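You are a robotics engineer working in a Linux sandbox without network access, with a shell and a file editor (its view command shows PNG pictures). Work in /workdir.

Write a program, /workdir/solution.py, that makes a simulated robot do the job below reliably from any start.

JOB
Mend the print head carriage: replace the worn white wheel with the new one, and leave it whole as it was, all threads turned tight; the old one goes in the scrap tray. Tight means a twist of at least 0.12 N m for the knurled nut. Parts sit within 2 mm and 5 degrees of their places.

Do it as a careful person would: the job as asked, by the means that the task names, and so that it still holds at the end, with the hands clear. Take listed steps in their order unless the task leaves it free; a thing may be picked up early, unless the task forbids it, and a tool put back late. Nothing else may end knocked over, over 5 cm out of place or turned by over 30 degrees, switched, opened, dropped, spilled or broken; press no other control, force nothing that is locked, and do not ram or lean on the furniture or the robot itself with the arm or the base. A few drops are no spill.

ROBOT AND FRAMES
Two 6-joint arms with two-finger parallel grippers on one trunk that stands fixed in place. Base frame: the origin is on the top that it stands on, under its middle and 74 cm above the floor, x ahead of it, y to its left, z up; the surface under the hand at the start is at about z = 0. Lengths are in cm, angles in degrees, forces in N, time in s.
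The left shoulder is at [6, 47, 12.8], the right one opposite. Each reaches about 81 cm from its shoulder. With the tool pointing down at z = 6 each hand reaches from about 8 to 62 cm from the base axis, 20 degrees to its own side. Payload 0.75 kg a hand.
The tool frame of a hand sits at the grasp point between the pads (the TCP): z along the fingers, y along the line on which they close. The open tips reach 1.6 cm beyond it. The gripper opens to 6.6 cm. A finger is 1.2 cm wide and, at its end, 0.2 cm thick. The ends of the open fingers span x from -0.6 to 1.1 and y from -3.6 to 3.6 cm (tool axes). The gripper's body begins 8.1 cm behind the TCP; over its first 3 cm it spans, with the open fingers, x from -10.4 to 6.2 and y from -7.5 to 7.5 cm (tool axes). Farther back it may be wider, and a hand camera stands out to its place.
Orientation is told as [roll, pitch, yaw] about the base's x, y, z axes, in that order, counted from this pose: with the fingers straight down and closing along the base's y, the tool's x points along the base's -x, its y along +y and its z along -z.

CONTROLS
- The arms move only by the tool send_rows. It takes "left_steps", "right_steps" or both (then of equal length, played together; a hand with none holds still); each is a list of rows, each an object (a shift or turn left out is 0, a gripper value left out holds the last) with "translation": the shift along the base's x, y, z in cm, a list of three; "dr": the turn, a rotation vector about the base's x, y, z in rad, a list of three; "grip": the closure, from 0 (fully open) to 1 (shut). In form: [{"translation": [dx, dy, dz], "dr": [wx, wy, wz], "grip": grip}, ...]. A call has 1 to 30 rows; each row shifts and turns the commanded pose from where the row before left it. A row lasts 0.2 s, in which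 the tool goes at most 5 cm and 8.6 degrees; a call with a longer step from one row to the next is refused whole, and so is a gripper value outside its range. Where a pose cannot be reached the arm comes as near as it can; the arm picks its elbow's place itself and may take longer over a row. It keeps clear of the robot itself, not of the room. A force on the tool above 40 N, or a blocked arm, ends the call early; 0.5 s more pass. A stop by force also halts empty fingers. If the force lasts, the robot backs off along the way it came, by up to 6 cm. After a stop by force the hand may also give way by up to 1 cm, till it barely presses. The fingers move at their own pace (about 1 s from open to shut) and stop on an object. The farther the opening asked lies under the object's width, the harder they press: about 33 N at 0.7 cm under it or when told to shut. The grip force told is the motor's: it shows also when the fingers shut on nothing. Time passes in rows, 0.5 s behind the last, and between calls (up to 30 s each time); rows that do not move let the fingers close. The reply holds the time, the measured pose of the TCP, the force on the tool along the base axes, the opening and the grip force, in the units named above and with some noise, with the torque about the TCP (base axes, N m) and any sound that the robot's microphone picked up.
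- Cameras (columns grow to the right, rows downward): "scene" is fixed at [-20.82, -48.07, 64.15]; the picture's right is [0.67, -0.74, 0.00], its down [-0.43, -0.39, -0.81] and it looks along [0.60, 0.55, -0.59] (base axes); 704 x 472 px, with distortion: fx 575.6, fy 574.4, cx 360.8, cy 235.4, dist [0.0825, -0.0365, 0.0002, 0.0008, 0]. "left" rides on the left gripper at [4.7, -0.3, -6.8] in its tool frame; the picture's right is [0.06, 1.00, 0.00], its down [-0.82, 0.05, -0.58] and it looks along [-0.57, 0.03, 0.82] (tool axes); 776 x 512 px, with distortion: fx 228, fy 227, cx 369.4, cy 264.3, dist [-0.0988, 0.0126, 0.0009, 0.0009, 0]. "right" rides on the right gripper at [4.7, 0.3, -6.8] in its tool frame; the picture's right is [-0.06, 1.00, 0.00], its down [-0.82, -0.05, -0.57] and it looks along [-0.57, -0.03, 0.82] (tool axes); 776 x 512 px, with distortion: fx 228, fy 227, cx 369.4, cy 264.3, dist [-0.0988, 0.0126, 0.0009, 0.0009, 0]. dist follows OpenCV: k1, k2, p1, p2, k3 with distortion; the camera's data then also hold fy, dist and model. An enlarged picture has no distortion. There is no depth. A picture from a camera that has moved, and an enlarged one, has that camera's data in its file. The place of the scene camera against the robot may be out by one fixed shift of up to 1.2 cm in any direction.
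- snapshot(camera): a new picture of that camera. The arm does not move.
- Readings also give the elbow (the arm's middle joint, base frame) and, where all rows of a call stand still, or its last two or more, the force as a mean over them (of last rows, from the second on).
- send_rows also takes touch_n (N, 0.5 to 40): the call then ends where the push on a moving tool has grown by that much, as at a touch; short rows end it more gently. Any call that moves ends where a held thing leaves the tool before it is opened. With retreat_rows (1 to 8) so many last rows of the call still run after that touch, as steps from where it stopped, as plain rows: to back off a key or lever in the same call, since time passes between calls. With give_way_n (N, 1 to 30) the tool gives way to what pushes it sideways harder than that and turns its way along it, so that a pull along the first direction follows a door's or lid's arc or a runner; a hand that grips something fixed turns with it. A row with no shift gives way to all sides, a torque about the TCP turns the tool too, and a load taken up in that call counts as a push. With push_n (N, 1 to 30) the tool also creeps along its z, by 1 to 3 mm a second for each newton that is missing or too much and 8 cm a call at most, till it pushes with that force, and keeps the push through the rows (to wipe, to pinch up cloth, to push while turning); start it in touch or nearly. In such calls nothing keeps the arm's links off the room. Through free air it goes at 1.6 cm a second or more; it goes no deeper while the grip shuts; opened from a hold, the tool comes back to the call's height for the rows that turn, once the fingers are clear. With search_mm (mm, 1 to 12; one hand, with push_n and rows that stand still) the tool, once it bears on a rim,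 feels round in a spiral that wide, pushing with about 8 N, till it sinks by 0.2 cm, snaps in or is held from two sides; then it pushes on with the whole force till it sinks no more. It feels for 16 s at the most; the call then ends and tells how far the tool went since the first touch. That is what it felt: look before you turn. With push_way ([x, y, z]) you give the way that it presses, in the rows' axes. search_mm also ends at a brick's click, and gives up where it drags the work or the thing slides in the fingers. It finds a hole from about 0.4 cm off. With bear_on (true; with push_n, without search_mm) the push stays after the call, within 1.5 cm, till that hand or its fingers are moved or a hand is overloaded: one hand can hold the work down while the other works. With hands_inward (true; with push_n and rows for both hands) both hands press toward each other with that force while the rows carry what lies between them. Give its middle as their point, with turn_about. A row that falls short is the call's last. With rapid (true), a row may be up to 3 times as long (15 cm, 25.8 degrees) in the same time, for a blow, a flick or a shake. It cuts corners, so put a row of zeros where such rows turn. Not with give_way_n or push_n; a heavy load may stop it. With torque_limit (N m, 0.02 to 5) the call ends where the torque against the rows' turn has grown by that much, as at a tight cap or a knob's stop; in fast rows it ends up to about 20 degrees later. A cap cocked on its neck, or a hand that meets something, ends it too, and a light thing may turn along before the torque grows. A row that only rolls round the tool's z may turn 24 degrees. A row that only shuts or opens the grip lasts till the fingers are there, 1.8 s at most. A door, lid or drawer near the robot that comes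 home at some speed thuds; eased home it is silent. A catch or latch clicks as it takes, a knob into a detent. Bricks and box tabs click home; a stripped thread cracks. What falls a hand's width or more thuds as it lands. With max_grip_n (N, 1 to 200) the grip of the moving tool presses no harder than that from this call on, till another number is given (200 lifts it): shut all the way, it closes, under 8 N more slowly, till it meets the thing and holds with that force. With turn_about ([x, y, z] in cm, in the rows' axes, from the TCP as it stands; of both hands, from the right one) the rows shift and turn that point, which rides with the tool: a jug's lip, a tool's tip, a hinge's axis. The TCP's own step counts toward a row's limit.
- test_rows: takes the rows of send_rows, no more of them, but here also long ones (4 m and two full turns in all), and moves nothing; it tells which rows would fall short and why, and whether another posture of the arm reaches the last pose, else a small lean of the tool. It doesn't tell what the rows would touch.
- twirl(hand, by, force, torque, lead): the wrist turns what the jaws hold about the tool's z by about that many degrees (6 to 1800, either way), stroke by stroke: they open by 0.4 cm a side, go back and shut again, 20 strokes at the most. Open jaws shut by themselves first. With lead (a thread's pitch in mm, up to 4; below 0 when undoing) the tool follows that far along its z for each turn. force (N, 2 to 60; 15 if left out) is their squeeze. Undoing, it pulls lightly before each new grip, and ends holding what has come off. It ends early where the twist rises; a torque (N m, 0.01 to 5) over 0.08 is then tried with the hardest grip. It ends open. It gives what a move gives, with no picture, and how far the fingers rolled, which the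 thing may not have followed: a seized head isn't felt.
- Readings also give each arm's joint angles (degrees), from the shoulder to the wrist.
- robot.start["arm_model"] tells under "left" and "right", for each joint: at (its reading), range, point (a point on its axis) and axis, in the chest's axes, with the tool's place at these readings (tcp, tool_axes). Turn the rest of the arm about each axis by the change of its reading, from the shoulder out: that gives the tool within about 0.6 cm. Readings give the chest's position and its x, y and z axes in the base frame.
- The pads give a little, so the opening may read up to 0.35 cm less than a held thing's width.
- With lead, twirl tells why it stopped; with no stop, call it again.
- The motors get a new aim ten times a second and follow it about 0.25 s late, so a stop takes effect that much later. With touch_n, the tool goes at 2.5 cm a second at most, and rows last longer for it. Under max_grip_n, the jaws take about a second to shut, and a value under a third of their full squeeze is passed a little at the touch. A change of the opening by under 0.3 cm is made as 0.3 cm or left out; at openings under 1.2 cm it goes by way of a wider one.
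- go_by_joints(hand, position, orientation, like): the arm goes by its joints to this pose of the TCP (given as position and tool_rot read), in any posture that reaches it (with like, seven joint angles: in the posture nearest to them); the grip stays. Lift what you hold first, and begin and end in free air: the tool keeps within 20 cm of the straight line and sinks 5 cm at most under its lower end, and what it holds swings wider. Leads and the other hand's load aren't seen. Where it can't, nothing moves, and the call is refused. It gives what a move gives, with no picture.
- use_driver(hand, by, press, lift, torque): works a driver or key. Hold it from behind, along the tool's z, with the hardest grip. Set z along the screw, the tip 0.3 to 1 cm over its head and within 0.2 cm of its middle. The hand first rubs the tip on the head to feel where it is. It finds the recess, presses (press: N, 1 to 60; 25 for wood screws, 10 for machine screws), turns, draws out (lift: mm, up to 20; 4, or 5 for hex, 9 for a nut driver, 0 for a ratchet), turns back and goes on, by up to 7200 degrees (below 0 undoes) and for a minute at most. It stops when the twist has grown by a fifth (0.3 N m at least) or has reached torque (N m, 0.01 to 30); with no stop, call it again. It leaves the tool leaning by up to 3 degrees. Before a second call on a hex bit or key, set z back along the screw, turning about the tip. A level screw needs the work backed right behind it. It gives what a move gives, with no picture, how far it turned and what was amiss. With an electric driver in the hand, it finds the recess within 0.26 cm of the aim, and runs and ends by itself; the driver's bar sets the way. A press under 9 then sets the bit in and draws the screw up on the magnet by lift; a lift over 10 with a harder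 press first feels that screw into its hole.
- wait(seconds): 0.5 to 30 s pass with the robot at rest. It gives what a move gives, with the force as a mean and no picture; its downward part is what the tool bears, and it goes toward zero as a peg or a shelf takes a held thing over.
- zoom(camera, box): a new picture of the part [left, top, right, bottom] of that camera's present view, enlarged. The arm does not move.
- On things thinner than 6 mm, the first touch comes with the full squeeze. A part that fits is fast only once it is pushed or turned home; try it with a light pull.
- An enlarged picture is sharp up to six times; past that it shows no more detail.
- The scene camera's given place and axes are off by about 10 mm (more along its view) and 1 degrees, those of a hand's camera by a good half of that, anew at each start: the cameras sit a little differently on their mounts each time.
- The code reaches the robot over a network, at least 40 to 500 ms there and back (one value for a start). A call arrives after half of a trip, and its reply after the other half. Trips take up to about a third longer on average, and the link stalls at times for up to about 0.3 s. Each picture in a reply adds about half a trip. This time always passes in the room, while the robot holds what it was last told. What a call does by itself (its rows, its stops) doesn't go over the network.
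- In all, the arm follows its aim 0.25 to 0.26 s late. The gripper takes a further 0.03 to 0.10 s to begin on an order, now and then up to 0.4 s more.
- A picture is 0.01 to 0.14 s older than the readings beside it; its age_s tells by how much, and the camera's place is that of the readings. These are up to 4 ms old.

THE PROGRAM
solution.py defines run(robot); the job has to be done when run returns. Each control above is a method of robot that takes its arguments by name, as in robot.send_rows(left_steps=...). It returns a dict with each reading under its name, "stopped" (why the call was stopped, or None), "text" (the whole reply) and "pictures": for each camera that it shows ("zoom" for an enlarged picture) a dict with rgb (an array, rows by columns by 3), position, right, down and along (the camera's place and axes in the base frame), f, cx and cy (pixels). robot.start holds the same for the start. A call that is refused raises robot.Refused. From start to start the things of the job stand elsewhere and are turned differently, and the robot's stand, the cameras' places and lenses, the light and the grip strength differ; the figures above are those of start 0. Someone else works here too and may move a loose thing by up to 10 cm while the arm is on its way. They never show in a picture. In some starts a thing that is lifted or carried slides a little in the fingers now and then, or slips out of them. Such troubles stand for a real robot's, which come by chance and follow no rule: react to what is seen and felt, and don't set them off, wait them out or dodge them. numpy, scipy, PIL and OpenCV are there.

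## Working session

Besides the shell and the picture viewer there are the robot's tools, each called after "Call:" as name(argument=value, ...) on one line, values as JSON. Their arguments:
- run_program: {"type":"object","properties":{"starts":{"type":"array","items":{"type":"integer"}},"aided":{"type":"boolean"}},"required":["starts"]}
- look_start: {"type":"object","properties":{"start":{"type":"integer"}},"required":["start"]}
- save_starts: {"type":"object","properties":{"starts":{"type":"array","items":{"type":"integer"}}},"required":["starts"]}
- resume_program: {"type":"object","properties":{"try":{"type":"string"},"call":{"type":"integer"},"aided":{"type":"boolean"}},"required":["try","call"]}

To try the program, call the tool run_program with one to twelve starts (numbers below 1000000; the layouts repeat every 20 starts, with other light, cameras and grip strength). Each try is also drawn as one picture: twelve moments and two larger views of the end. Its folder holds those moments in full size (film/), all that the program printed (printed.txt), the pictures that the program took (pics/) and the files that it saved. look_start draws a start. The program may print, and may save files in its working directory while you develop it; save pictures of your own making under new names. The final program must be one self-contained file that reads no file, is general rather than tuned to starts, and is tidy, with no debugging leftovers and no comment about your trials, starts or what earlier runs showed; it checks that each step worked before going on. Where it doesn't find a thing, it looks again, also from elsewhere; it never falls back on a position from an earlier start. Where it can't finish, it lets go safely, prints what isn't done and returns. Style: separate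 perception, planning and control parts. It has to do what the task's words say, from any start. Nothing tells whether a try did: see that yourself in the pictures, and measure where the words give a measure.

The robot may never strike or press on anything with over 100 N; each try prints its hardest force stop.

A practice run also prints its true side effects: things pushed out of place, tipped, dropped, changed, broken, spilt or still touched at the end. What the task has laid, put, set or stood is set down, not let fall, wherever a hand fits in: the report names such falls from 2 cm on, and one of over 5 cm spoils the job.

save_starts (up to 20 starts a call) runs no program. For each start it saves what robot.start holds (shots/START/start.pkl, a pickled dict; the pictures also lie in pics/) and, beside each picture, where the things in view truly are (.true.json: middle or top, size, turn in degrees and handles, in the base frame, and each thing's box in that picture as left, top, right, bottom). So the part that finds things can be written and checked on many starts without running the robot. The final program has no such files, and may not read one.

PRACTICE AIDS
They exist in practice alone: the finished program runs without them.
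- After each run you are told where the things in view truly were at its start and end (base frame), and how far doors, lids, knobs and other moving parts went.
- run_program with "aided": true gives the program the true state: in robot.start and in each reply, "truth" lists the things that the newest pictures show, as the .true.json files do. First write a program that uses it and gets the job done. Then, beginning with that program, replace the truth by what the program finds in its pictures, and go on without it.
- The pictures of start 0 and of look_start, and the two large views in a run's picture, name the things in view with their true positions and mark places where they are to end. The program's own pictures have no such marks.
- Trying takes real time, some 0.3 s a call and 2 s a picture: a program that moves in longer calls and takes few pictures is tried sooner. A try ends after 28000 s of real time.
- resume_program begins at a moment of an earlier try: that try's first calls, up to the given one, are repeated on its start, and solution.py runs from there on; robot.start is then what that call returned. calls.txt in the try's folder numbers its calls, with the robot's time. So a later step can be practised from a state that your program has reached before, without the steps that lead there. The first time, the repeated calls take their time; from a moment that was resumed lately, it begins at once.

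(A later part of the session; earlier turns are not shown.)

```bash
cd /workdir && cat src/40_arm.py src/45_eyes.py
```

```text
# ----------------------------------------------------------------------------
# Control: one arm
# ----------------------------------------------------------------------------

class Kinematics:
    """The six turning joints of an arm, in the base frame; angles in degrees."""

    JOINTS = [0, 1, 3, 4, 5, 6]

    def __init__(self, start, side):
        model = start["arm_model"][side]
        chest = make_pose(start["chest position"], np.array(start["chest axes"], float).T)
        self.rest = np.array(model["at"], float)[self.JOINTS]
        self.limits = np.array(model["range"], float)[self.JOINTS]
        self.points = carry(chest, np.array(model["point"])[self.JOINTS])
        axes = np.array(model["axis"], float)[self.JOINTS] @ chest[:3, :3].T
        self.axes = axes / np.linalg.norm(axes, axis=1, keepdims=True)
        tool = chest[:3, :3] @ np.array(model["tool_axes"], float).T
        self.tool = make_pose(carry(chest, model["tcp"]), Rotation.from_matrix(tool).as_matrix())
        self.shoulder = self.points[1]
        self.span = length(self.points[2] - self.points[1]) + length(self.points[4] - self.points[2])
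        self.hand = length(self.tool[:3, 3] - self.points[4])

    def forward(self, joints):
        """Tool pose, and its change per degree of each joint."""
        pose, lines = np.eye(4), []
        for point, axis, angle in zip(self.points, self.axes, np.radians(joints - self.rest)):
            lines.append((carry(pose, point), pose[:3, :3] @ axis))
            pose = pose @ make_pose(point, turn(axis * angle)) @ make_pose(-point)
        pose = pose @ self.tool
        points, axes = np.array(lines).transpose(1, 0, 2)
        return pose, np.radians(np.c_[np.cross(axes, pose[:3, 3] - points), axes].T)

    def solve(self, pose, near):
        joints = np.array(near, float)
        scale = np.array([1, 1, 1, 20, 20, 20.0])
        for _ in range(40):
            now, slope = self.forward(joints)
            slope, gap = slope * scale[:, None], gap_between(now, pose) * scale
            step = np.linalg.solve(slope.T @ slope + 1e-5 * np.eye(6), slope.T @ gap)
            joints += step * min(1.0, 15 / max(np.abs(step).max(), 1e-9))
            if np.abs(step).max() < 1e-3:
                break
        return joints


class Arm:
    """An arm that is steered by true poses.

    The readings are off by an offset in each joint and a shift of the base; both are learnt from
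    pictures. Each joint sticks within a dead band of its aim, so the aim leads the wanted motion."""

    DEAD_BAND = np.array([0.27, 0.65, 0.24, 0.05, 0.0, 0.1])
    SAG = np.array([0, -1.2, 0, 0, 0, 0])
    FIRST_DOUBT = np.array([3.0, 1.5, 1.5, 2.5, 2.5, 2.5, 1.2, 1.2, 0.3])
    DRIFT = np.array([0.02, 0.03, 0.03, 0.03, 0.03, 0.03, 0.01, 0.01, 0.01])

    def __init__(self, robot, side):
        self.robot, self.side = robot, side
        self.chain = Kinematics(robot.start, side)
        self.lens = robot.start["pictures"][side]
        self.errors, self.doubt = np.zeros(9), np.diag(self.FIRST_DOUBT ** 2)
        self.slack = np.zeros(6)
        self.note(robot.start)
        self.mount = inverse(self.chain.forward(self.joints)[0]) @ View(self.lens).read
        self.last_fix, self.gains = self.joints, np.ones(3)

    def note(self, reply):
        self.reply = reply
        angles = Rotation.from_euler("xyz", self.reading("tool_rot"), degrees=True)
        read = make_pose(self.reading("position"), angles.as_matrix() @ POINTING_DOWN)
        self.joints = self.chain.solve(read, np.array(self.reading("joint angles"))[self.chain.JOINTS])
        self.opening = float(self.reading("grip_width"))
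        return reply

    def reading(self, name):
        return self.reply[self.side + "_" + name]

    def pose_at(self, joints):
        return make_pose(self.errors[6:]) @ self.chain.forward(joints + self.errors[:6])[0]

    def joints_for(self, pose, near):
        return self.chain.solve(make_pose(-self.errors[6:]) @ pose, near + self.errors[:6]) - self.errors[:6]

    @property
    def pose(self):
        return self.pose_at(self.joints)

    @property
    def camera(self):
        return self.pose @ self.mount

    def spare_reach(self, pose):
        """How far the arm is from being stretched out at this tool pose."""
        wrist = pose[:3, 3] - self.chain.hand * pose[:3, 2] - self.errors[6:]
        return self.chain.span - length(wrist - self.chain.shoulder)

    def bearing(self, pose):
        """Direction from the shoulder to a pose: the tool's yaw with the wrist at its middle."""
        x, y, _ = pose[:3, 3] - self.errors[6:] - self.chain.shoulder
        return float(np.degrees(np.arctan2(y, x)))

    def wrist_at(self, pose):
        return wrap(self.bearing(pose) - tool_yaw(pose) - self.errors[5])

    def within_reach(self, pose, spare=2.0):
        """The pose, leant outward about the TCP as far as the arm needs to reach it."""
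        axis = about_z(self.bearing(pose)) @ [0, -1, 0]
        for angle in range(0, 46):
            leant = make_pose(pose[:3, 3], turn(np.radians(angle) * axis) @ pose[:3, :3])
            if self.spare_reach(leant) >= spare:
                break
        return leant

    def learn(self, pose, spread):
        """Take in a measured true pose of the tool; `spread` is the covariance of its shift and turn."""
        travelled = np.abs(self.joints - self.last_fix)[:5].sum()
        doubt = self.doubt + np.diag(self.DRIFT ** 2) * (1 + travelled / 10)
        slope = np.c_[self.chain.forward(self.joints + self.errors[:6])[1], np.eye(6, 3)]
        gain = doubt @ slope.T @ np.linalg.inv(slope @ doubt @ slope.T + spread)
        before = self.errors
        for _ in range(3):
            self.errors = before + gain @ (gap_between(self.pose, pose) + slope @ (self.errors - before))
        self.doubt, self.last_fix = doubt - gain @ slope @ doubt, self.joints

    def zoom(self, points, margin=0.0):
        """An enlarged view of these true points, with a margin in cm."""
        local = carry(inverse(self.camera), points)
        depth = np.maximum(local[:, 2:], 2.0)
        flat = np.concatenate([(local[:, :2] + side * margin) / depth for side in (-1, 1)]).clip(-1.6, 1.6)
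        square = (flat ** 2).sum(axis=1, keepdims=True)
        bent = flat * (1 + self.lens["dist"][0] * square + self.lens["dist"][1] * square ** 2)
        pixels = bent * self.lens["f"] + [self.lens["cx"], self.lens["cy"]]
        size = np.array(self.lens["rgb"].shape[1::-1])
        half = size * np.clip((np.ptp(pixels, axis=0) / size).max(), 1 / 6, 0.98) / 2
        middle = np.clip((pixels.min(axis=0) + pixels.max(axis=0)) / 2, half, size - half)
        box = [int(round(value)) for value in (*(middle - half), *(middle + half))]
        return View(self.robot.zoom(camera=self.side, box=box)["pictures"]["zoom"], self.gains)

    def snapshot(self):
        return View(self.robot.snapshot(camera=self.side)["pictures"][self.side], self.gains)

    def send(self, aims, grip=None, free=True, **options):
        """Play one row for each aim (joint angles), and keep track of the slack in the joints."""
        start = self.joints + self.SAG + self.slack
        poses = [self.chain.forward(aim)[0] for aim in [start, *aims]]
        steps = [gap_between(a, b) for a, b in zip(poses, poses[1:])]
        rows = [{"translation": step[:3].tolist(), "dr": step[3:].tolist()} for step in steps]
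        if grip is not None:
            rows[0]["grip"] = float(grip)
        reply = self.note(self.robot.send_rows(**{self.side + "_steps": rows}, **options))
        self.slack = aims[-1] - self.SAG - self.joints
        #DEV
        self.raw = self.slack.copy()
        #END
        if reply["stopped"]:
            self.slack = np.zeros(6)
        elif free:
            self.slack = 0.4 * self.slack + 0.6 * self.slack.clip(-self.DEAD_BAND, self.DEAD_BAND)
        return reply

    def follow(self, poses, lead=1.0, **options):
        """Lead the tool through true poses, one for each row."""
        path = [self.joints]
        for pose in poses:
            path.append(self.joints_for(pose, path[-1]))
        aims = []
        for index in range(1, len(path)):
            way = path[index] - path[max(0, index - 4)]
            aims.append(path[index] + self.SAG + lead * self.DEAD_BAND * np.clip(way / 0.06, -1, 1))
        for first in range(0, len(aims), 30):
            reply = self.send(aims[first:first + 30], **options)
            if reply["stopped"]:
                break
        return reply

    def line(self, start, goal, step):
        """Poses along a straight line; the wrist turns the way that its range allows."""
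        gap = gap_between(start, goal)
        spin = wrap(self.bearing(goal) - self.bearing(start)) - (self.wrist_at(goal) - self.wrist_at(start))
        rest = turn_vector(about_z(-spin) @ goal[:3, :3] @ start[:3, :3].T)
        count = int(max(1, np.ceil(length(gap[:3]) / step), np.ceil((abs(spin) + np.degrees(length(rest))) / 7)))
        return [make_pose(start[:3, 3] + share * gap[:3], about_z(share * spin) @ turn(share * rest) @ start[:3, :3])
                for share in np.arange(1, count + 1) / count]

    def move(self, *goals, step=2.5, **options):
        """Go through these true poses along straight lines."""
        stops = [self.pose, *goals]
        return self.follow([pose for a, b in zip(stops, stops[1:]) for pose in self.line(a, b, step)], **options)

    def settle(self, goal, within=0.05, tries=6, **options):
        """Correct the pose until the tool rests at the goal; gives the distance that is left."""
        for _ in range(tries):
            gap = gap_between(self.pose, goal)
            if length(gap[:3] * [1, 1, 0.5]) < within and np.degrees(length(gap[3:])) < 0.7:
                break
            self.move(goal, step=0.5, **options)
        return length(gap_between(self.pose, goal)[:3])

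    def slide(self, goal, step=0.45):
        """Go straight to the goal in short calls, each aimed anew at the line through it."""
        start = self.pose[2, 3]
        count = int(np.ceil(abs(goal[2, 3] - start) / step))
        for height in np.linspace(start, goal[2, 3], count + 1)[1:]:
            self.follow([make_pose((*goal[:2, 3], height), goal[:3, :3])], lead=0.85, free=False)

    def roll_to(self, wrist, step=23.0, **options):
        """Turn the last joint alone, with no pull on the others."""
        count = int(np.clip(np.ceil(abs(wrist - self.joints[5]) / step), 1, 30))
        aims = [np.r_[self.joints[:5], angle] + self.SAG for angle in np.linspace(self.joints[5], wrist, count + 1)[1:]]
        return self.send(aims, **options)

    def rest(self, rows=1, **options):
        """Hold still, with no pull on any joint."""
        return self.send([self.joints + self.SAG] * rows, **options)

    def open_to(self, opening, **options):
        return self.note(self.robot.send_rows(
            **{self.side + "_steps": [{"grip": float(np.clip(1 - opening / 6.6, 0, 1))}]}, **options))


# ----------------------------------------------------------------------------
# Looking with the hand cameras
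# ----------------------------------------------------------------------------

class Mishap(Exception):
    """A step did not work out."""


class Eyes:
    """Keeps the bench's poses and the arms' calibration true to what the hand cameras show."""

    def __init__(self, bench):
        self.bench = bench

    def hand_solids(self, arm, without=None):
        """The fingers and what they hold, in the camera's frame."""
        solids = fingers(arm.opening)
        for part in self.bench.parts:
            if part.state == IN_HAND and part is not without:
                solids = solids + placed(part.kind.solids, part.local)
        return placed(solids, inverse(arm.mount))

    def top_view(self, arm, view, height=0.5):
        return TopView(view, arm.camera, height, self.hand_solids(arm))

    def fit_fingers(self, arm):
        view = arm.zoom(carry(arm.pose, corners_of(fingers(arm.opening)[::2])), 0.9)
        fit = find_fingers(view, arm.opening, inverse(arm.mount))
        #DEV
        note('fingers', arm.side, fit.share, view=view)
        #END
        return fit

    def calibrate(self, arm, fit):
        """Correct the arm by a fit of the cradle."""
        cradle = self.bench.cradle
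        tool = cradle @ inverse(fit.pose) @ inverse(arm.mount)
        lever = np.eye(6)
        lever[:3, 3:] = np.cross(np.eye(3), tool[:3, 3] - cradle[:3, 3]).T
        lever = lever @ np.kron(np.eye(2), cradle[:3, :3])
        #DEV
        self.innovation = gap_between(arm.pose, tool)
        #END
        arm.learn(tool, lever @ fit.spread @ lever.T + np.diag([0.01] * 3 + [0.001] * 3) ** 2)

    def meet_assembly(self, arm, top):
        """Find the assembly from afar; the first sight of it fixes its place in the bench's frame."""
        bench = self.bench
        solids = CRADLE + bench.carriage_solids()
        for place in spot_cradle(top)[:2]:
            view = arm.zoom([(*place, 4.0)], 12.0)
            fit = find_assembly(view, arm.camera, solids, place, self.hand_solids(arm))
            seen = arm.camera @ fit.pose
            #DEV
            note('assembly', arm.side, fit.share, fit.count, seen[:3, 3], heading(seen), lean(seen), view=view)
            #END
            if fit.share < 0.6 or fit.count < 150 or lean(seen) > 12 or abs(seen[2, 3]) > 5:
                continue
            if bench.cradle is None:
                upright = make_pose(rotation=about_z(heading(seen)))
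                offset = (upright @ inverse(fit.pose))[:2, 3]
                bench.cradle = bench.carriage = make_pose((*(arm.camera[:2, 3] - offset), 0)) @ upright
            self.calibrate(arm, fit)
            return True
        return False

    def inspect(self, arm):
        """Look at the assembly, and correct the arm and the carriage's pose. Gives the view."""
        bench = self.bench
        loose, hand = bench.carriage_solids(), self.hand_solids(arm)
        whole = CRADLE + placed(loose, inverse(bench.cradle) @ bench.carriage)
        view = arm.zoom(carry(bench.cradle, corners_of(whole)), 0.5)
        guess = inverse(arm.camera) @ bench.cradle
        fit = fit_pose(view, whole, guess, (0.5, 0.5, 0.5, 2, 2, 2), hand, 0.5)
        if fit.share < 0.6:
            guess = centre_on_colours(view, whole, guess, hand)[0]
            fit = max(fit, fit_pose(view, whole, guess, (2, 2, 2, 5, 5, 5), hand, 0.9), key=lambda fit: fit.share)
        #DEV
        view.marks.clear()
        #END
        fixed = fit_pose(view, CRADLE, fit.pose, (1, 1, 1, 3, 3, 3), hand + placed(whole[len(CRADLE):], fit.pose))
        if fixed.share < 0.5 or fixed.count < 40:
            #DEV
            note('inspect failed', fit.share, fixed.share, fixed.count, view=view)
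            #END
            raise Mishap("the cradle is not seen where it should be")
        self.calibrate(arm, fixed)
        to_camera = inverse(arm.camera)
        others = hand + placed(CRADLE, to_camera @ bench.cradle)
        free = fit_pose(view, loose, to_camera @ bench.cradle, (0.2, 0.2, 0.3, 3, 3, 2), others, 0.3)
        studs = carry(arm.camera @ free.pose, np.c_[STUDS, np.full(3, STUD_TOP)])
        self.raised = float(studs[:, 2].max() - STUD_TOP)
        if self.raised < 0.12:
            #DEV
            view.marks.pop()
            #END
            free = fit_pose(view, loose, to_camera @ bench.cradle, (0.15, 0.15, 0.03, 0.2, 0.2, 1.5), others, 0.2)
        bench.carriage = arm.camera @ free.pose
        #DEV
        note('inspect', fixed.share, free.share, 'inn', deg(self.innovation), 'car', deg(gap_between(bench.cradle, bench.carriage)), 'up', self.raised, view=view)
        #END
        return view

    def gauge_seated(self, arm, view, part, play=0.04):
        """Refit a part that sits on its studs; tells whether it is there."""
        bench, to_camera = self.bench, inverse(arm.camera)
        others = self.hand_solids(arm) + placed(bench.scenery(without=part), to_camera)
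        leeway = (play, play, 0.4, 1, 1, 0.01 if part.kind.round else 0.5)
        guess = to_camera @ bench.carriage @ part.seat(part.local[2, 3])
        fit = fit_pose(view, part.kind.solids, guess, leeway, others, 0.35)
        local = inverse(to_camera @ bench.carriage) @ fit.pose
        #DEV
        note('seated', part.name, fit.share, fit.count, local[:3, 3] - part.seat()[:3, 3], lean(local), view=view)
        #END
        if fit.share < 0.5 or fit.count < 15:
            return False
        part.local = local
        return True

    def gauge_held(self, arm, view, part):
        """Refit the part in the fingers; tells whether it is there."""
        others = self.hand_solids(arm, without=part) + placed(self.bench.scenery(), inverse(arm.camera))
        middle = make_pose((0, 0, part.kind.tips + 0.3))
        grip = inverse(part.local @ middle)
        across = abs(grip[0, 1]) > 0.7
        leeway = (0.05, 0.3, 0.3, 6, 1, 0.01) if across else (0.3, 0.05, 0.3, 1, 6, 0.01 if part.kind.round else 1.5)
        solids = placed(part.kind.solids, inverse(middle))
        fit = fit_pose(view, solids, inverse(arm.mount) @ part.local @ middle, leeway, others, 0.35)
        local = arm.mount @ fit.pose @ inverse(middle)
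        #DEV
        note('held', part.name, fit.share, fit.count, deg(gap_between(part.local, local)), local[:3, 3], lean(local), view=view)
        #END
        if fit.share < 0.5 or fit.count < 15:
            return False
        part.local = local
        return True

    def examine(self, arm, part, place, radius):
        """Look for a part round a place on the table, and note its pose; tells whether it is there."""
        bench, kind = self.bench, part.kind
        view = arm.zoom([(*place[:2], 0.7)], radius)
        to_camera = inverse(arm.camera)
        others = self.hand_solids(arm) + placed(bench.scenery(), to_camera)
        top = TopView(view, arm.camera, 0.6 * kind.height, others)
        for patch in sorted(spot_parts(top, kind), key=lambda patch: length(patch.middle - place[:2])):
            if any(other is not part and other.state == ON_TABLE and other.kind.paints == kind.paints
                   and length(other.local[:2, 3] - patch.middle) < 1.5 for other in bench.parts):
                continue
            leeway = (0.6, 0.6, 0.6, 0.5, 0.5, 0.01 if kind.round else 10)
            fit = max((fit_pose(view, kind.solids, to_camera @ pose, leeway, others, 0.35 if kind.round else 0.6)
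                       for pose in resting_poses(kind, patch)), key=lambda fit: fit.share)
            pose = arm.camera @ fit.pose
            #DEV
            view.marks[:] = []; fit_pose(view, kind.solids, fit.pose, leeway, others)
            note('examine', part.name, fit.share, fit.count, pose[:3, 3], tyre_lightness(view, fit.pose, others), view=view)
            #END
            if fit.share > 0.6 and abs(pose[2, 3]) < 0.06 * length(fit.pose[:3, 3]):
                part.state, part.local = ON_TABLE, pose
                return True
        #DEV
        note('examine failed', part.name, [(p.middle, p.area) for p in top.patches(gap=0.4)], view=view)
        #END
        return False
```

```bash
cd /workdir && cat src/50_job.py dev/hooks.py dev/build.py
```

```text
# ----------------------------------------------------------------------------
# Control: the job
# ----------------------------------------------------------------------------

WRIST_END = 165.0


class Job:
    def __init__(self, robot):
        self.bench = Bench()
        self.eyes = Eyes(self.bench)
        self.arms = [Arm(robot, "left"), Arm(robot, "right")]
        self.arm = None

    # -- getting about

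    def sideways(self, arm, x, y, z):
        return tool_pose((x, y if arm.side == "left" else -y, z), 0)

    def park(self, arm):
        goal = self.sideways(arm, 17, 35, 27)
        arm.move(*(self.bench.route(arm, arm.pose, goal) if self.bench.cradle is not None else [goal]), step=4)

    def use(self, arm):
        """Bring this arm into play, and the other one out of its way."""
        if self.arm not in (None, arm):
            self.park(self.arm)
        self.arm = arm
        return arm

    def best_arm(self, *places):
        """The arm that reaches all these places best, and its spare reach."""
        spares = {arm: min(arm.spare_reach(tool_pose(place, 0)) for place in places) for arm in self.arms}
        best = max(self.arms, key=lambda arm: min(spares[arm], 4.0) + 0.01 * spares[arm] + 0.5 * (arm is self.arm))
        return best, spares[best]

    def travel(self, goal):
        arm = self.arm
        reply = arm.move(*self.bench.route(arm, arm.pose, arm.within_reach(goal, 1.0)), step=3.0)
        if reply["stopped"]:
            raise Mishap("the arm was stopped on its way: %s" % reply["stopped"])

    # -- surveying

    def survey(self):
        """Calibrate both arms, find the assembly, and map the table."""
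        tops = []
        self.park(self.arms[1])
        for arm in self.arms:
            self.use(arm)
            mount_fit, met, views = None, False, []
            for x, y in ((25, 19), (16, 19), (35, 14), (25, 8), (30, 30)):
                if met and mount_fit.share > 0.75 and len(views) >= 3:
                    break
                arm.move(self.sideways(arm, x, y, 29), step=4)
                if not views:
                    arm.gains = white_balance(arm.snapshot())
                if mount_fit is None or mount_fit.share < 0.88:
                    arm.open_to(4.0)
                    fit = self.eyes.fit_fingers(arm)
                    arm.open_to(6.6)
                    if mount_fit is None or fit.share > mount_fit.share:
                        mount_fit, arm.mount = fit, inverse(fit.pose)
                views.append((arm.snapshot(), arm.joints))
                met = met or self.eyes.meet_assembly(arm, self.eyes.top_view(arm, views[-1][0]))
            if not met:
                raise Mishap("the %s hand does not find the carriage" % arm.side)
            hand = self.eyes.hand_solids(arm)
            tops += [(arm, TopView(view, arm.pose_at(joints) @ arm.mount, 0.5, hand)) for view, joints in views]
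        self.read_map(tops)

    def read_map(self, tops):
        bench = self.bench
        trays = [tray for tray in (spot_tray(top) for _, top in tops) if tray is not None]
        if trays:
            middle = np.median([tray[:3, 3] for tray in trays], axis=0)
            bench.tray = min(trays, key=lambda tray: length(tray[:3, 3] - middle))
        spots = [patch.middle for _, top in tops for patch in spot_parts(top, WHEELS) if patch.area < 6.5]
        votes = [sum(length(spot - other) < 2 for other in spots) - 0.1 * length(spot - bench.cradle[:2, 3]) for spot in spots]
        bench.spare.state, bench.spare.local = ON_TABLE, make_pose((*spots[int(np.argmax(votes))], 0))
        bench.map_table([top for _, top in tops])
        #DEV
        note('map', bench.cradle[:3, 3], heading(bench.cradle), 'tray', bench.tray[:2, 3], 'wheel', bench.spare.local[:2, 3], np.array(spots).round(1).tolist())
        show_map(bench)
        #END

    # -- handling

    def above(self, pose, height):
        return make_pose((0, 0, height)) @ pose

    def shut_on(self, part, **options):
        arm = self.arm
        arm.rest()
        arm.open_to(0, **options)
        #DEV
        note('shut', part.name, arm.opening, arm.reading('grasp_force'))
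        #END
        if abs(arm.opening - part.kind.width + 0.1) > 0.3:
            arm.open_to(part.gape)
            raise Mishap("the fingers did not close on " + part.name)

    def hold(self, part):
        """Note that the part is now in the fingers, between their middles."""
        local = inverse(self.arm.pose) @ self.bench.pose_of(part)
        if part.kind.round:
            local[:3, :3] = local[:3, :3] @ about_z(wrap(heading(local) - 180))
        local[1, 3] = 0
        part.state, part.local = IN_HAND, local

    def check_held(self, part):
        if abs(self.arm.opening - part.kind.width + 0.1) > 0.3:
            part.state, part.local = LOST, self.arm.pose @ part.local
            raise Mishap(part.name + " slipped out of the fingers")

    def reach_for(self, part, wrist=None):
        """Bring the open fingers round a part that is on the carriage."""
        arm, bench = self.arm, self.bench
        poses = [bench.pose_of(part) @ grip for grip in part.grips()]
        pose, _ = bench.best_pose(arm, poses, part, assembly=False, wrist=wrist)
        grip = inverse(bench.pose_of(part)) @ pose
        hover = make_pose((*pose[:2, 3], 13.0), pose[:3, :3])
        self.travel(hover)
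        arm.open_to(part.gape)
        view = self.eyes.inspect(arm)
        if part.kind.seat != WHEEL_SEAT and not self.eyes.gauge_seated(arm, view, part):
            raise Mishap(part.name + " is not on the carriage")
        goal = bench.carriage @ part.seat(part.local[2, 3]) @ grip
        arm.settle(make_pose((*goal[:2, 3], 12.6), goal[:3, :3]), 0.12, 3)
        arm.move(goal, step=0.6)
        arm.settle(goal, 0.07)
        return grip

    def centre_on_nut(self, nut, within=0.1):
        arm = self.arm
        goal = tool_pose(carry(self.bench.carriage, (*STUDS[nut.stud], nut.local[2, 3] + nut.kind.tips + FINGER_REACH)),
                         tool_yaw(arm.pose))
        arm.settle(goal, within, 4)

    def unscrew(self, nut):
        """Turn a nut until it has run off its thread; ends with the fingers open round it."""
        arm = self.arm
        self.reach_for(nut, wrist=150)
        for strokes in (4, 3, 1, 1, 1, 1, 1, 1):
            before = nut.local[2, 3]
            for _ in range(strokes):
                arm.roll_to(WRIST_END)
                self.centre_on_nut(nut)
                arm.open_to(0)
                arm.roll_to(-WRIST_END)
                #DEV
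                note('undo', arm.opening, arm.reply['stopped'], truth_near(arm.reply, self.bench.pose_of(nut)))
                #END
                arm.open_to(nut.gape)
                nut.local = nut.seat(min(nut.local[2, 3] + 0.073, NUT_SEAT + 0.47))
            if not self.eyes.gauge_seated(arm, self.eyes.inspect(arm), nut):
                raise Mishap(nut.name + " is no longer on its stud")
            if strokes < 4 and nut.local[2, 3] > NUT_SEAT + 0.38:
                self.centre_on_nut(nut, 0.07)
                return
        raise Mishap(nut.name + " does not come loose")

    def draw_off(self, part):
        """Shut the fingers and draw a part up off its studs."""
        arm, bench = self.arm, self.bench
        self.shut_on(part)
        start, height = arm.pose, part.local[2, 3]
        self.hold(part)
        arm.slide(self.above(start, 0.5), 0.25)
        view = self.eyes.inspect(arm)
        #DEV
        note('lifted', deg(gap_between(start, arm.pose)), truth_near(arm.reply, arm.pose @ part.local))
        #END
        arm.slide(self.above(start, STUD_TOP + 0.7 - height))
        view = self.eyes.inspect(arm)
        self.check_held(part)
        self.eyes.gauge_held(arm, view, part)

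    def lay_down(self, part, places, state=ON_TABLE):
        """Set the held part down at one of these poses, let go and rise."""
        arm, bench = self.arm, self.bench
        poses = [place @ make_pose(rotation=about_z(yaw)) @ inverse(part.local)
                 for place in places for yaw in (range(0, 360, 15) if part.kind.round else [0])]
        goal, room = bench.best_pose(arm, [arm.within_reach(pose) for pose in poses], part)
        #DEV
        note('lay', part.name, goal[:3, 3], tool_yaw(goal), lean(goal), 'room', room)
        #END
        self.travel(self.above(goal, 3.0))
        self.check_held(part)
        arm.settle(self.above(goal, 1.2), 0.2, 3)
        arm.move(self.above(goal, -0.7), step=0.3, free=False)
        #DEV
        note('down', deg(gap_between(goal, arm.pose)), truth_near(arm.reply, arm.pose @ part.local))
        #END
        arm.rest()
        pose = arm.pose @ part.local
        arm.open_to(part.gape)
        part.state, part.local = state, make_pose((*pose[:2, 3], places[0][2, 3]), about_z(heading(pose)))
        arm.move(self.above(arm.pose, 4.0), step=1.0)

    def set_aside(self, part, arms=None):
        place = next(self.bench.free_places(part, arms or [self.arm]), None)
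        if place is None:
            raise Mishap("there is no room on the table for " + part.name)
        self.lay_down(part, [place])
        if not self.eyes.examine(self.arm, part, part.local[:3, 3], part.kind.radius + 2.5):
            raise Mishap(part.name + " does not stand where it was put")

    def pick_up(self, part):
        arm, bench = self.arm, self.bench
        goal, room = bench.best_pose(arm, [part.local @ grip for grip in part.grips()], part)
        self.travel(self.above(goal, 4.5))
        arm.open_to(part.gape + 0.6)
        if not self.eyes.examine(arm, part, part.local[:3, 3], part.kind.radius + 2.5):
            raise Mishap(part.name + " is not where it was")
        level = make_pose(part.local[:3, 3], about_z(heading(part.local)))
        goal, room = bench.best_pose(arm, [level @ grip for grip in part.grips()], part)
        arm.move(self.above(goal, 2.0), step=1.0)
        arm.settle(self.above(goal, 2.0), 0.15, 3)
        arm.move(goal, step=0.5)
        arm.settle(goal, 0.07)
        self.shut_on(part)
        self.hold(part)
        arm.move(self.above(arm.pose, 2.5), step=0.8)
        self.check_held(part)

    def thread_on(self, part, depth, wrist=None):
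        """Bring the held part over its studs and lead it down to this height."""
        arm, bench = self.arm, self.bench
        yaws = range(0, 360, 15) if part.kind.round else [0]

        def tool_at(height, yaw):
            return bench.carriage @ part.seat(height) @ make_pose(rotation=about_z(yaw)) @ inverse(part.local)

        poses = [tool_at(STUD_TOP + 1.0, yaw) for yaw in yaws]
        pose, _ = bench.best_pose(arm, poses, part, assembly=False, wrist=wrist)
        yaw = next(yaw for yaw, other in zip(yaws, poses) if other is pose)
        self.travel(self.above(pose, 0.8))
        arm.settle(pose, 0.2, 3)
        for attempt in range(8):
            self.check_held(part)
            view = self.eyes.inspect(arm)
            if not self.eyes.gauge_held(arm, view, part):
                raise Mishap(part.name + " is not seen in the fingers")
            left = arm.settle(tool_at(STUD_TOP + 0.25, yaw), 0.05, 10)
            #DEV
            note('over', deg(gap_between(tool_at(STUD_TOP + 0.25, yaw), arm.pose)), truth_near(arm.reply, arm.pose @ part.local))
            #END
            for height in (-0.1, -0.4, -0.55):
                arm.follow([tool_at(STUD_TOP + height, yaw)], lead=0.85, free=False)
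                #DEV
                note('  in', deg(gap_between(tool_at(STUD_TOP, yaw), arm.pose)), truth_near(arm.reply, arm.pose @ part.local))
                #END
            if arm.pose[2, 3] < tool_at(STUD_TOP - 0.3, yaw)[2, 3]:
                break
            #DEV
            self.eyes.gauge_held(arm, self.eyes.inspect(arm), part)
            #END
            arm.move(tool_at(STUD_TOP + 0.6, yaw), step=0.4)
        else:
            raise Mishap(part.name + " does not go onto the carriage")
        arm.slide(tool_at(depth - 0.15, yaw))
        #DEV
        note('  end', deg(gap_between(tool_at(depth, yaw), arm.pose)), truth_near(arm.reply, arm.pose @ part.local))
        #END
        arm.rest()
        arm.open_to(part.gape)
        part.state, part.local = ON_CARRIAGE, part.seat(depth)

    def rise(self):
        pose = self.arm.pose
        self.arm.move(make_pose((*pose[:2, 3], 13.0), pose[:3, :3]), step=0.8)

    def screw_down(self, nut):
        arm = self.arm
        if not self.eyes.gauge_seated(arm, self.eyes.inspect(arm), nut):
            raise Mishap(nut.name + " is not on its stud")
        for stroke in range(10):
            arm.roll_to(-WRIST_END)
            self.centre_on_nut(nut)
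            arm.open_to(0, max_grip_n=200)
            slow = stroke >= 5
            if slow:
                for k in range(33):
                    arm.roll_to(arm.joints[5] + 10, step=5)
                    #DEV
                    note('   t', arm.joints[5], arm.raw[5], arm.reading('moment'), truth_near(arm.reply, self.bench.pose_of(nut)), arm.reply.get('sound'))
                    #END
            else:
                arm.roll_to(WRIST_END, torque_limit=0.15)
            #DEV
            note('do', arm.opening, arm.joints[5], arm.reply['stopped'], arm.reading('moment'), truth_near(arm.reply, self.bench.pose_of(nut)))
            #END
            arm.open_to(nut.gape)
            nut.local = nut.seat(max(nut.local[2, 3] - 0.073, NUT_SEAT))
            if stroke in (2, 6):
                self.eyes.gauge_seated(arm, self.eyes.inspect(arm), nut)
            if stroke == 6:
                break
        self.rise()

    # -- the steps

    def stud_place(self, part, height=12.5):
        return carry(self.bench.carriage @ part.seat(height), (0, 0, 0))

    def take_off_nut(self, nut):
        self.use(self.best_arm(self.stud_place(nut))[0])
        self.unscrew(nut)
        self.draw_off(nut)
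        self.set_aside(nut)

    def take_off_brace(self):
        brace = self.bench.brace
        self.use(self.best_arm(self.stud_place(brace))[0])
        self.reach_for(brace)
        self.draw_off(brace)
        self.set_aside(brace)

    def find_worn_wheel(self):
        arm, bench = self.arm, self.bench
        self.travel(bench.cradle @ tool_pose((-4, 0, 15), 0))
        arm.open_to(6.6)
        view = self.eyes.inspect(arm)
        to_camera = inverse(arm.camera)
        lights = [tyre_lightness(view, to_camera @ bench.pose_of(wheel),
                                 self.eyes.hand_solids(arm) + placed(bench.scenery(without=wheel), to_camera))
                  for wheel in bench.wheels]
        #DEV
        note('lights', np.array(lights))
        #END
        worn = bench.wheels[int(np.argmax(lights))]
        worn.name, worn.kind = "the worn wheel", WORN_WHEELS
        bench.spare.stud = worn.stud
        self.worn = worn

    def scrap_worn_wheel(self):
        bench, worn = self.bench, self.worn
        arm = max(self.arms, key=lambda arm: min(arm.spare_reach(tool_pose(self.stud_place(worn), 0)) - 1.5,
                                                 arm.spare_reach(tool_pose((*bench.tray[:2, 3], 2.5), 0)) + 6))
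        self.use(arm)
        self.reach_for(worn, wrist=arm.wrist_at(bench.cradle @ tool_pose((0, 0, 0), 0)))
        self.draw_off(worn)
        self.lay_down(worn, [bench.tray @ make_pose((0, 0, TRAY_FLOOR))], IN_TRAY)

    def put_on(self, part):
        arm, spare = self.best_arm(self.stud_place(part), (*part.local[:2, 3], 2.0))
        self.use(arm)
        self.pick_up(part)
        if part.kind is NUTS:
            self.thread_on(part, NUT_SEAT + 0.47, wrist=-150)
            self.screw_down(part)
        else:
            self.thread_on(part, part.kind.seat, wrist=arm.wrist_at(self.bench.cradle @ tool_pose((0, 0, 0), 0)))
            self.rise()
            self.eyes.gauge_seated(arm, self.eyes.inspect(arm), part)

    def steps(self):
        bench = self.bench
        return [self.survey, *[lambda nut=nut: self.take_off_nut(nut) for nut in bench.nuts], self.take_off_brace,
                self.find_worn_wheel, self.scrap_worn_wheel,
                *[lambda part=part: self.put_on(part) for part in (bench.spare, bench.brace, *bench.nuts)],
                lambda: self.park(self.arm)]
import pickle,base64,zlib,traceback
np.set_printoptions(precision=2,suppress=True,linewidth=200)
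class Log:
    def __init__(s,robot): s.r=robot; s.start=robot.start; s.Refused=robot.Refused; s.calls=[]; s.n=0; s.t=0
    def __getattr__(s,name):
        if name.startswith('__'): raise AttributeError(name)
        def f(**k):
            r=getattr(s.r,name)(**k); s.n+=1; s.t=r.get('time',s.t)
            s.calls.append((s.n,name,k,{a:b for a,b in r.items() if a not in('pictures','text')})); return r
        return f
    def save(s): pickle.dump(({a:b for a,b in s.start.items() if a!='pictures'},s.calls),open('log.pkl','wb'))
def draw(v):
    im=np.ascontiguousarray(v.rgb.clip(0,255).astype(np.uint8)[:,:,::-1])
    for px,n,off,hit in v.marks:
        for p,h in zip(px,hit): cv2.circle(im,tuple(np.round(p*16).astype(int)),12,(0,255,0) if h else (255,0,255),-1,cv2.LINE_AA,4)
    return im
NOTES=[]; ROBOT=[None]
def note(*a,view=None):
    r=ROBOT[0]; line='%d %.0fs '%(r.n,r.t)+' '.join('%.2f'%x if isinstance(x,(float,np.floating)) else str(x) for x in a)
    NOTES.append(line); open('notes.txt','a').write(line+'\n')
    if view is not None:
        view.tag=getattr(view,'tag',None) or 'v%04d_%s.jpg'%(r.n,a[0].split()[0]); cv2.imwrite(view.tag,draw(view))
def deg(g): return np.r_[g[:3]*10,np.degrees(g[3:])].round(1)
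def show_map(b):
    im=np.zeros(GRID.shape[:2]+(3,),np.uint8); im[b.bare]=(110,150,180)
    for x,y,z in b.tops(np.array([30,0]),99): cv2.circle(im,(int((y+50)/CELL),int(x/CELL)),1,(255-int(z*9),0,int(z*9)),-1)
    cv2.imwrite('map%04d.png'%ROBOT[0].n,im[::-1,::-1])
def truth_near(reply,pose):
    t=reply.get('truth')
    if not t: return ''
    t=t if isinstance(t,list) else sum(t.values(),[])
    t=[x for x in t if x['name'] in('wheel','worn white wheel','knurled nut','wheel brace')]
    if not t: return ''
    x=min(t,key=lambda x:length(np.array(x['centre'])-pose[:3,3]-[0,0,.6]))
    return '<%s %s y%s t%s>'%(x['name'][-5:],x['centre'],x['yaw'],x['tilt'])
def freeze(job):
    b=job.bench; P=lambda p:dict(vars(p),kind=[NUTS,WHEELS,WORN_WHEELS,BRACES].index(p.kind))
    return dict(parts=[P(p) for p in b.parts],bench={k:getattr(b,k) for k in('cradle','carriage','tray','bare','clutter')},
      arms=[dict({k:v for k,v in vars(a).items() if k not in('robot','reply','lens','chain')},chain=vars(a.chain),lens=dict(a.lens,rgb=a.lens['rgb'].shape)) for a in job.arms],
      arm=job.arms.index(job.arm) if job.arm else None,worn=b.parts.index(job.worn) if getattr(job,'worn',None) else None,n=ROBOT[0].n)
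def thaw(d,robot):
    job=Job.__new__(Job); job.bench=b=Bench(); job.eyes=Eyes(b); vars(b).update(d['bench']); job.arms=[]
    for p,v in zip(b.parts,d['parts']): vars(p).update(v,kind=[NUTS,WHEELS,WORN_WHEELS,BRACES][v['kind']])
    for v in d['arms']:
        a=Arm.__new__(Arm); vars(a).update(v); a.chain=Kinematics.__new__(Kinematics); vars(a.chain).update(v['chain']); a.lens['rgb']=np.zeros(v['lens']['rgb'],np.uint8); a.robot=robot; job.arms.append(a)
        if a.side+'_position' in robot.start: a.note(robot.start)
    job.arm=job.arms[d['arm']] if d['arm'] is not None else None; job.worn=b.parts[d['worn']] if d['worn'] is not None else None; robot.n=d['n']
    return job
STATE=None; FIRST=0; LAST=99
def run(robot):
    robot=ROBOT[0]=Log(robot)
    try:
        job=thaw(pickle.loads(zlib.decompress(base64.b64decode(STATE))),robot) if STATE else Job(robot)
        for k,step in enumerate(job.steps()):
            if not FIRST<=k<=LAST: continue
            if k: open('state%02d.txt'%k,'wb').write(base64.b64encode(zlib.compress(pickle.dumps(freeze(job)))))
            note('=== step',k); step()
        note('=== done'); print('done',robot.t)
    except Exception as e:
        note(traceback.format_exc()); print('step',k,repr(e))
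    finally: robot.save()
"""build.py final | build.py dev [extra.py]"""
import sys,glob,re
mode=sys.argv[1]
text=''.join(open(f).read() for f in sorted(glob.glob('/workdir/src/*.py')))
if mode=='final':
    text=re.sub(r'(?ms)^[ ]*#DEV\n.*?^[ ]*#END\n','',text)
else:
    text+='\n'+open('/workdir/dev/hooks.py').read()
    for f in sys.argv[2:]: text+='\n'+open(f).read()
compile(text,'solution.py','exec')
open('/workdir/solution.py','w').write(text)
print(len(text.splitlines()),'lines')
```

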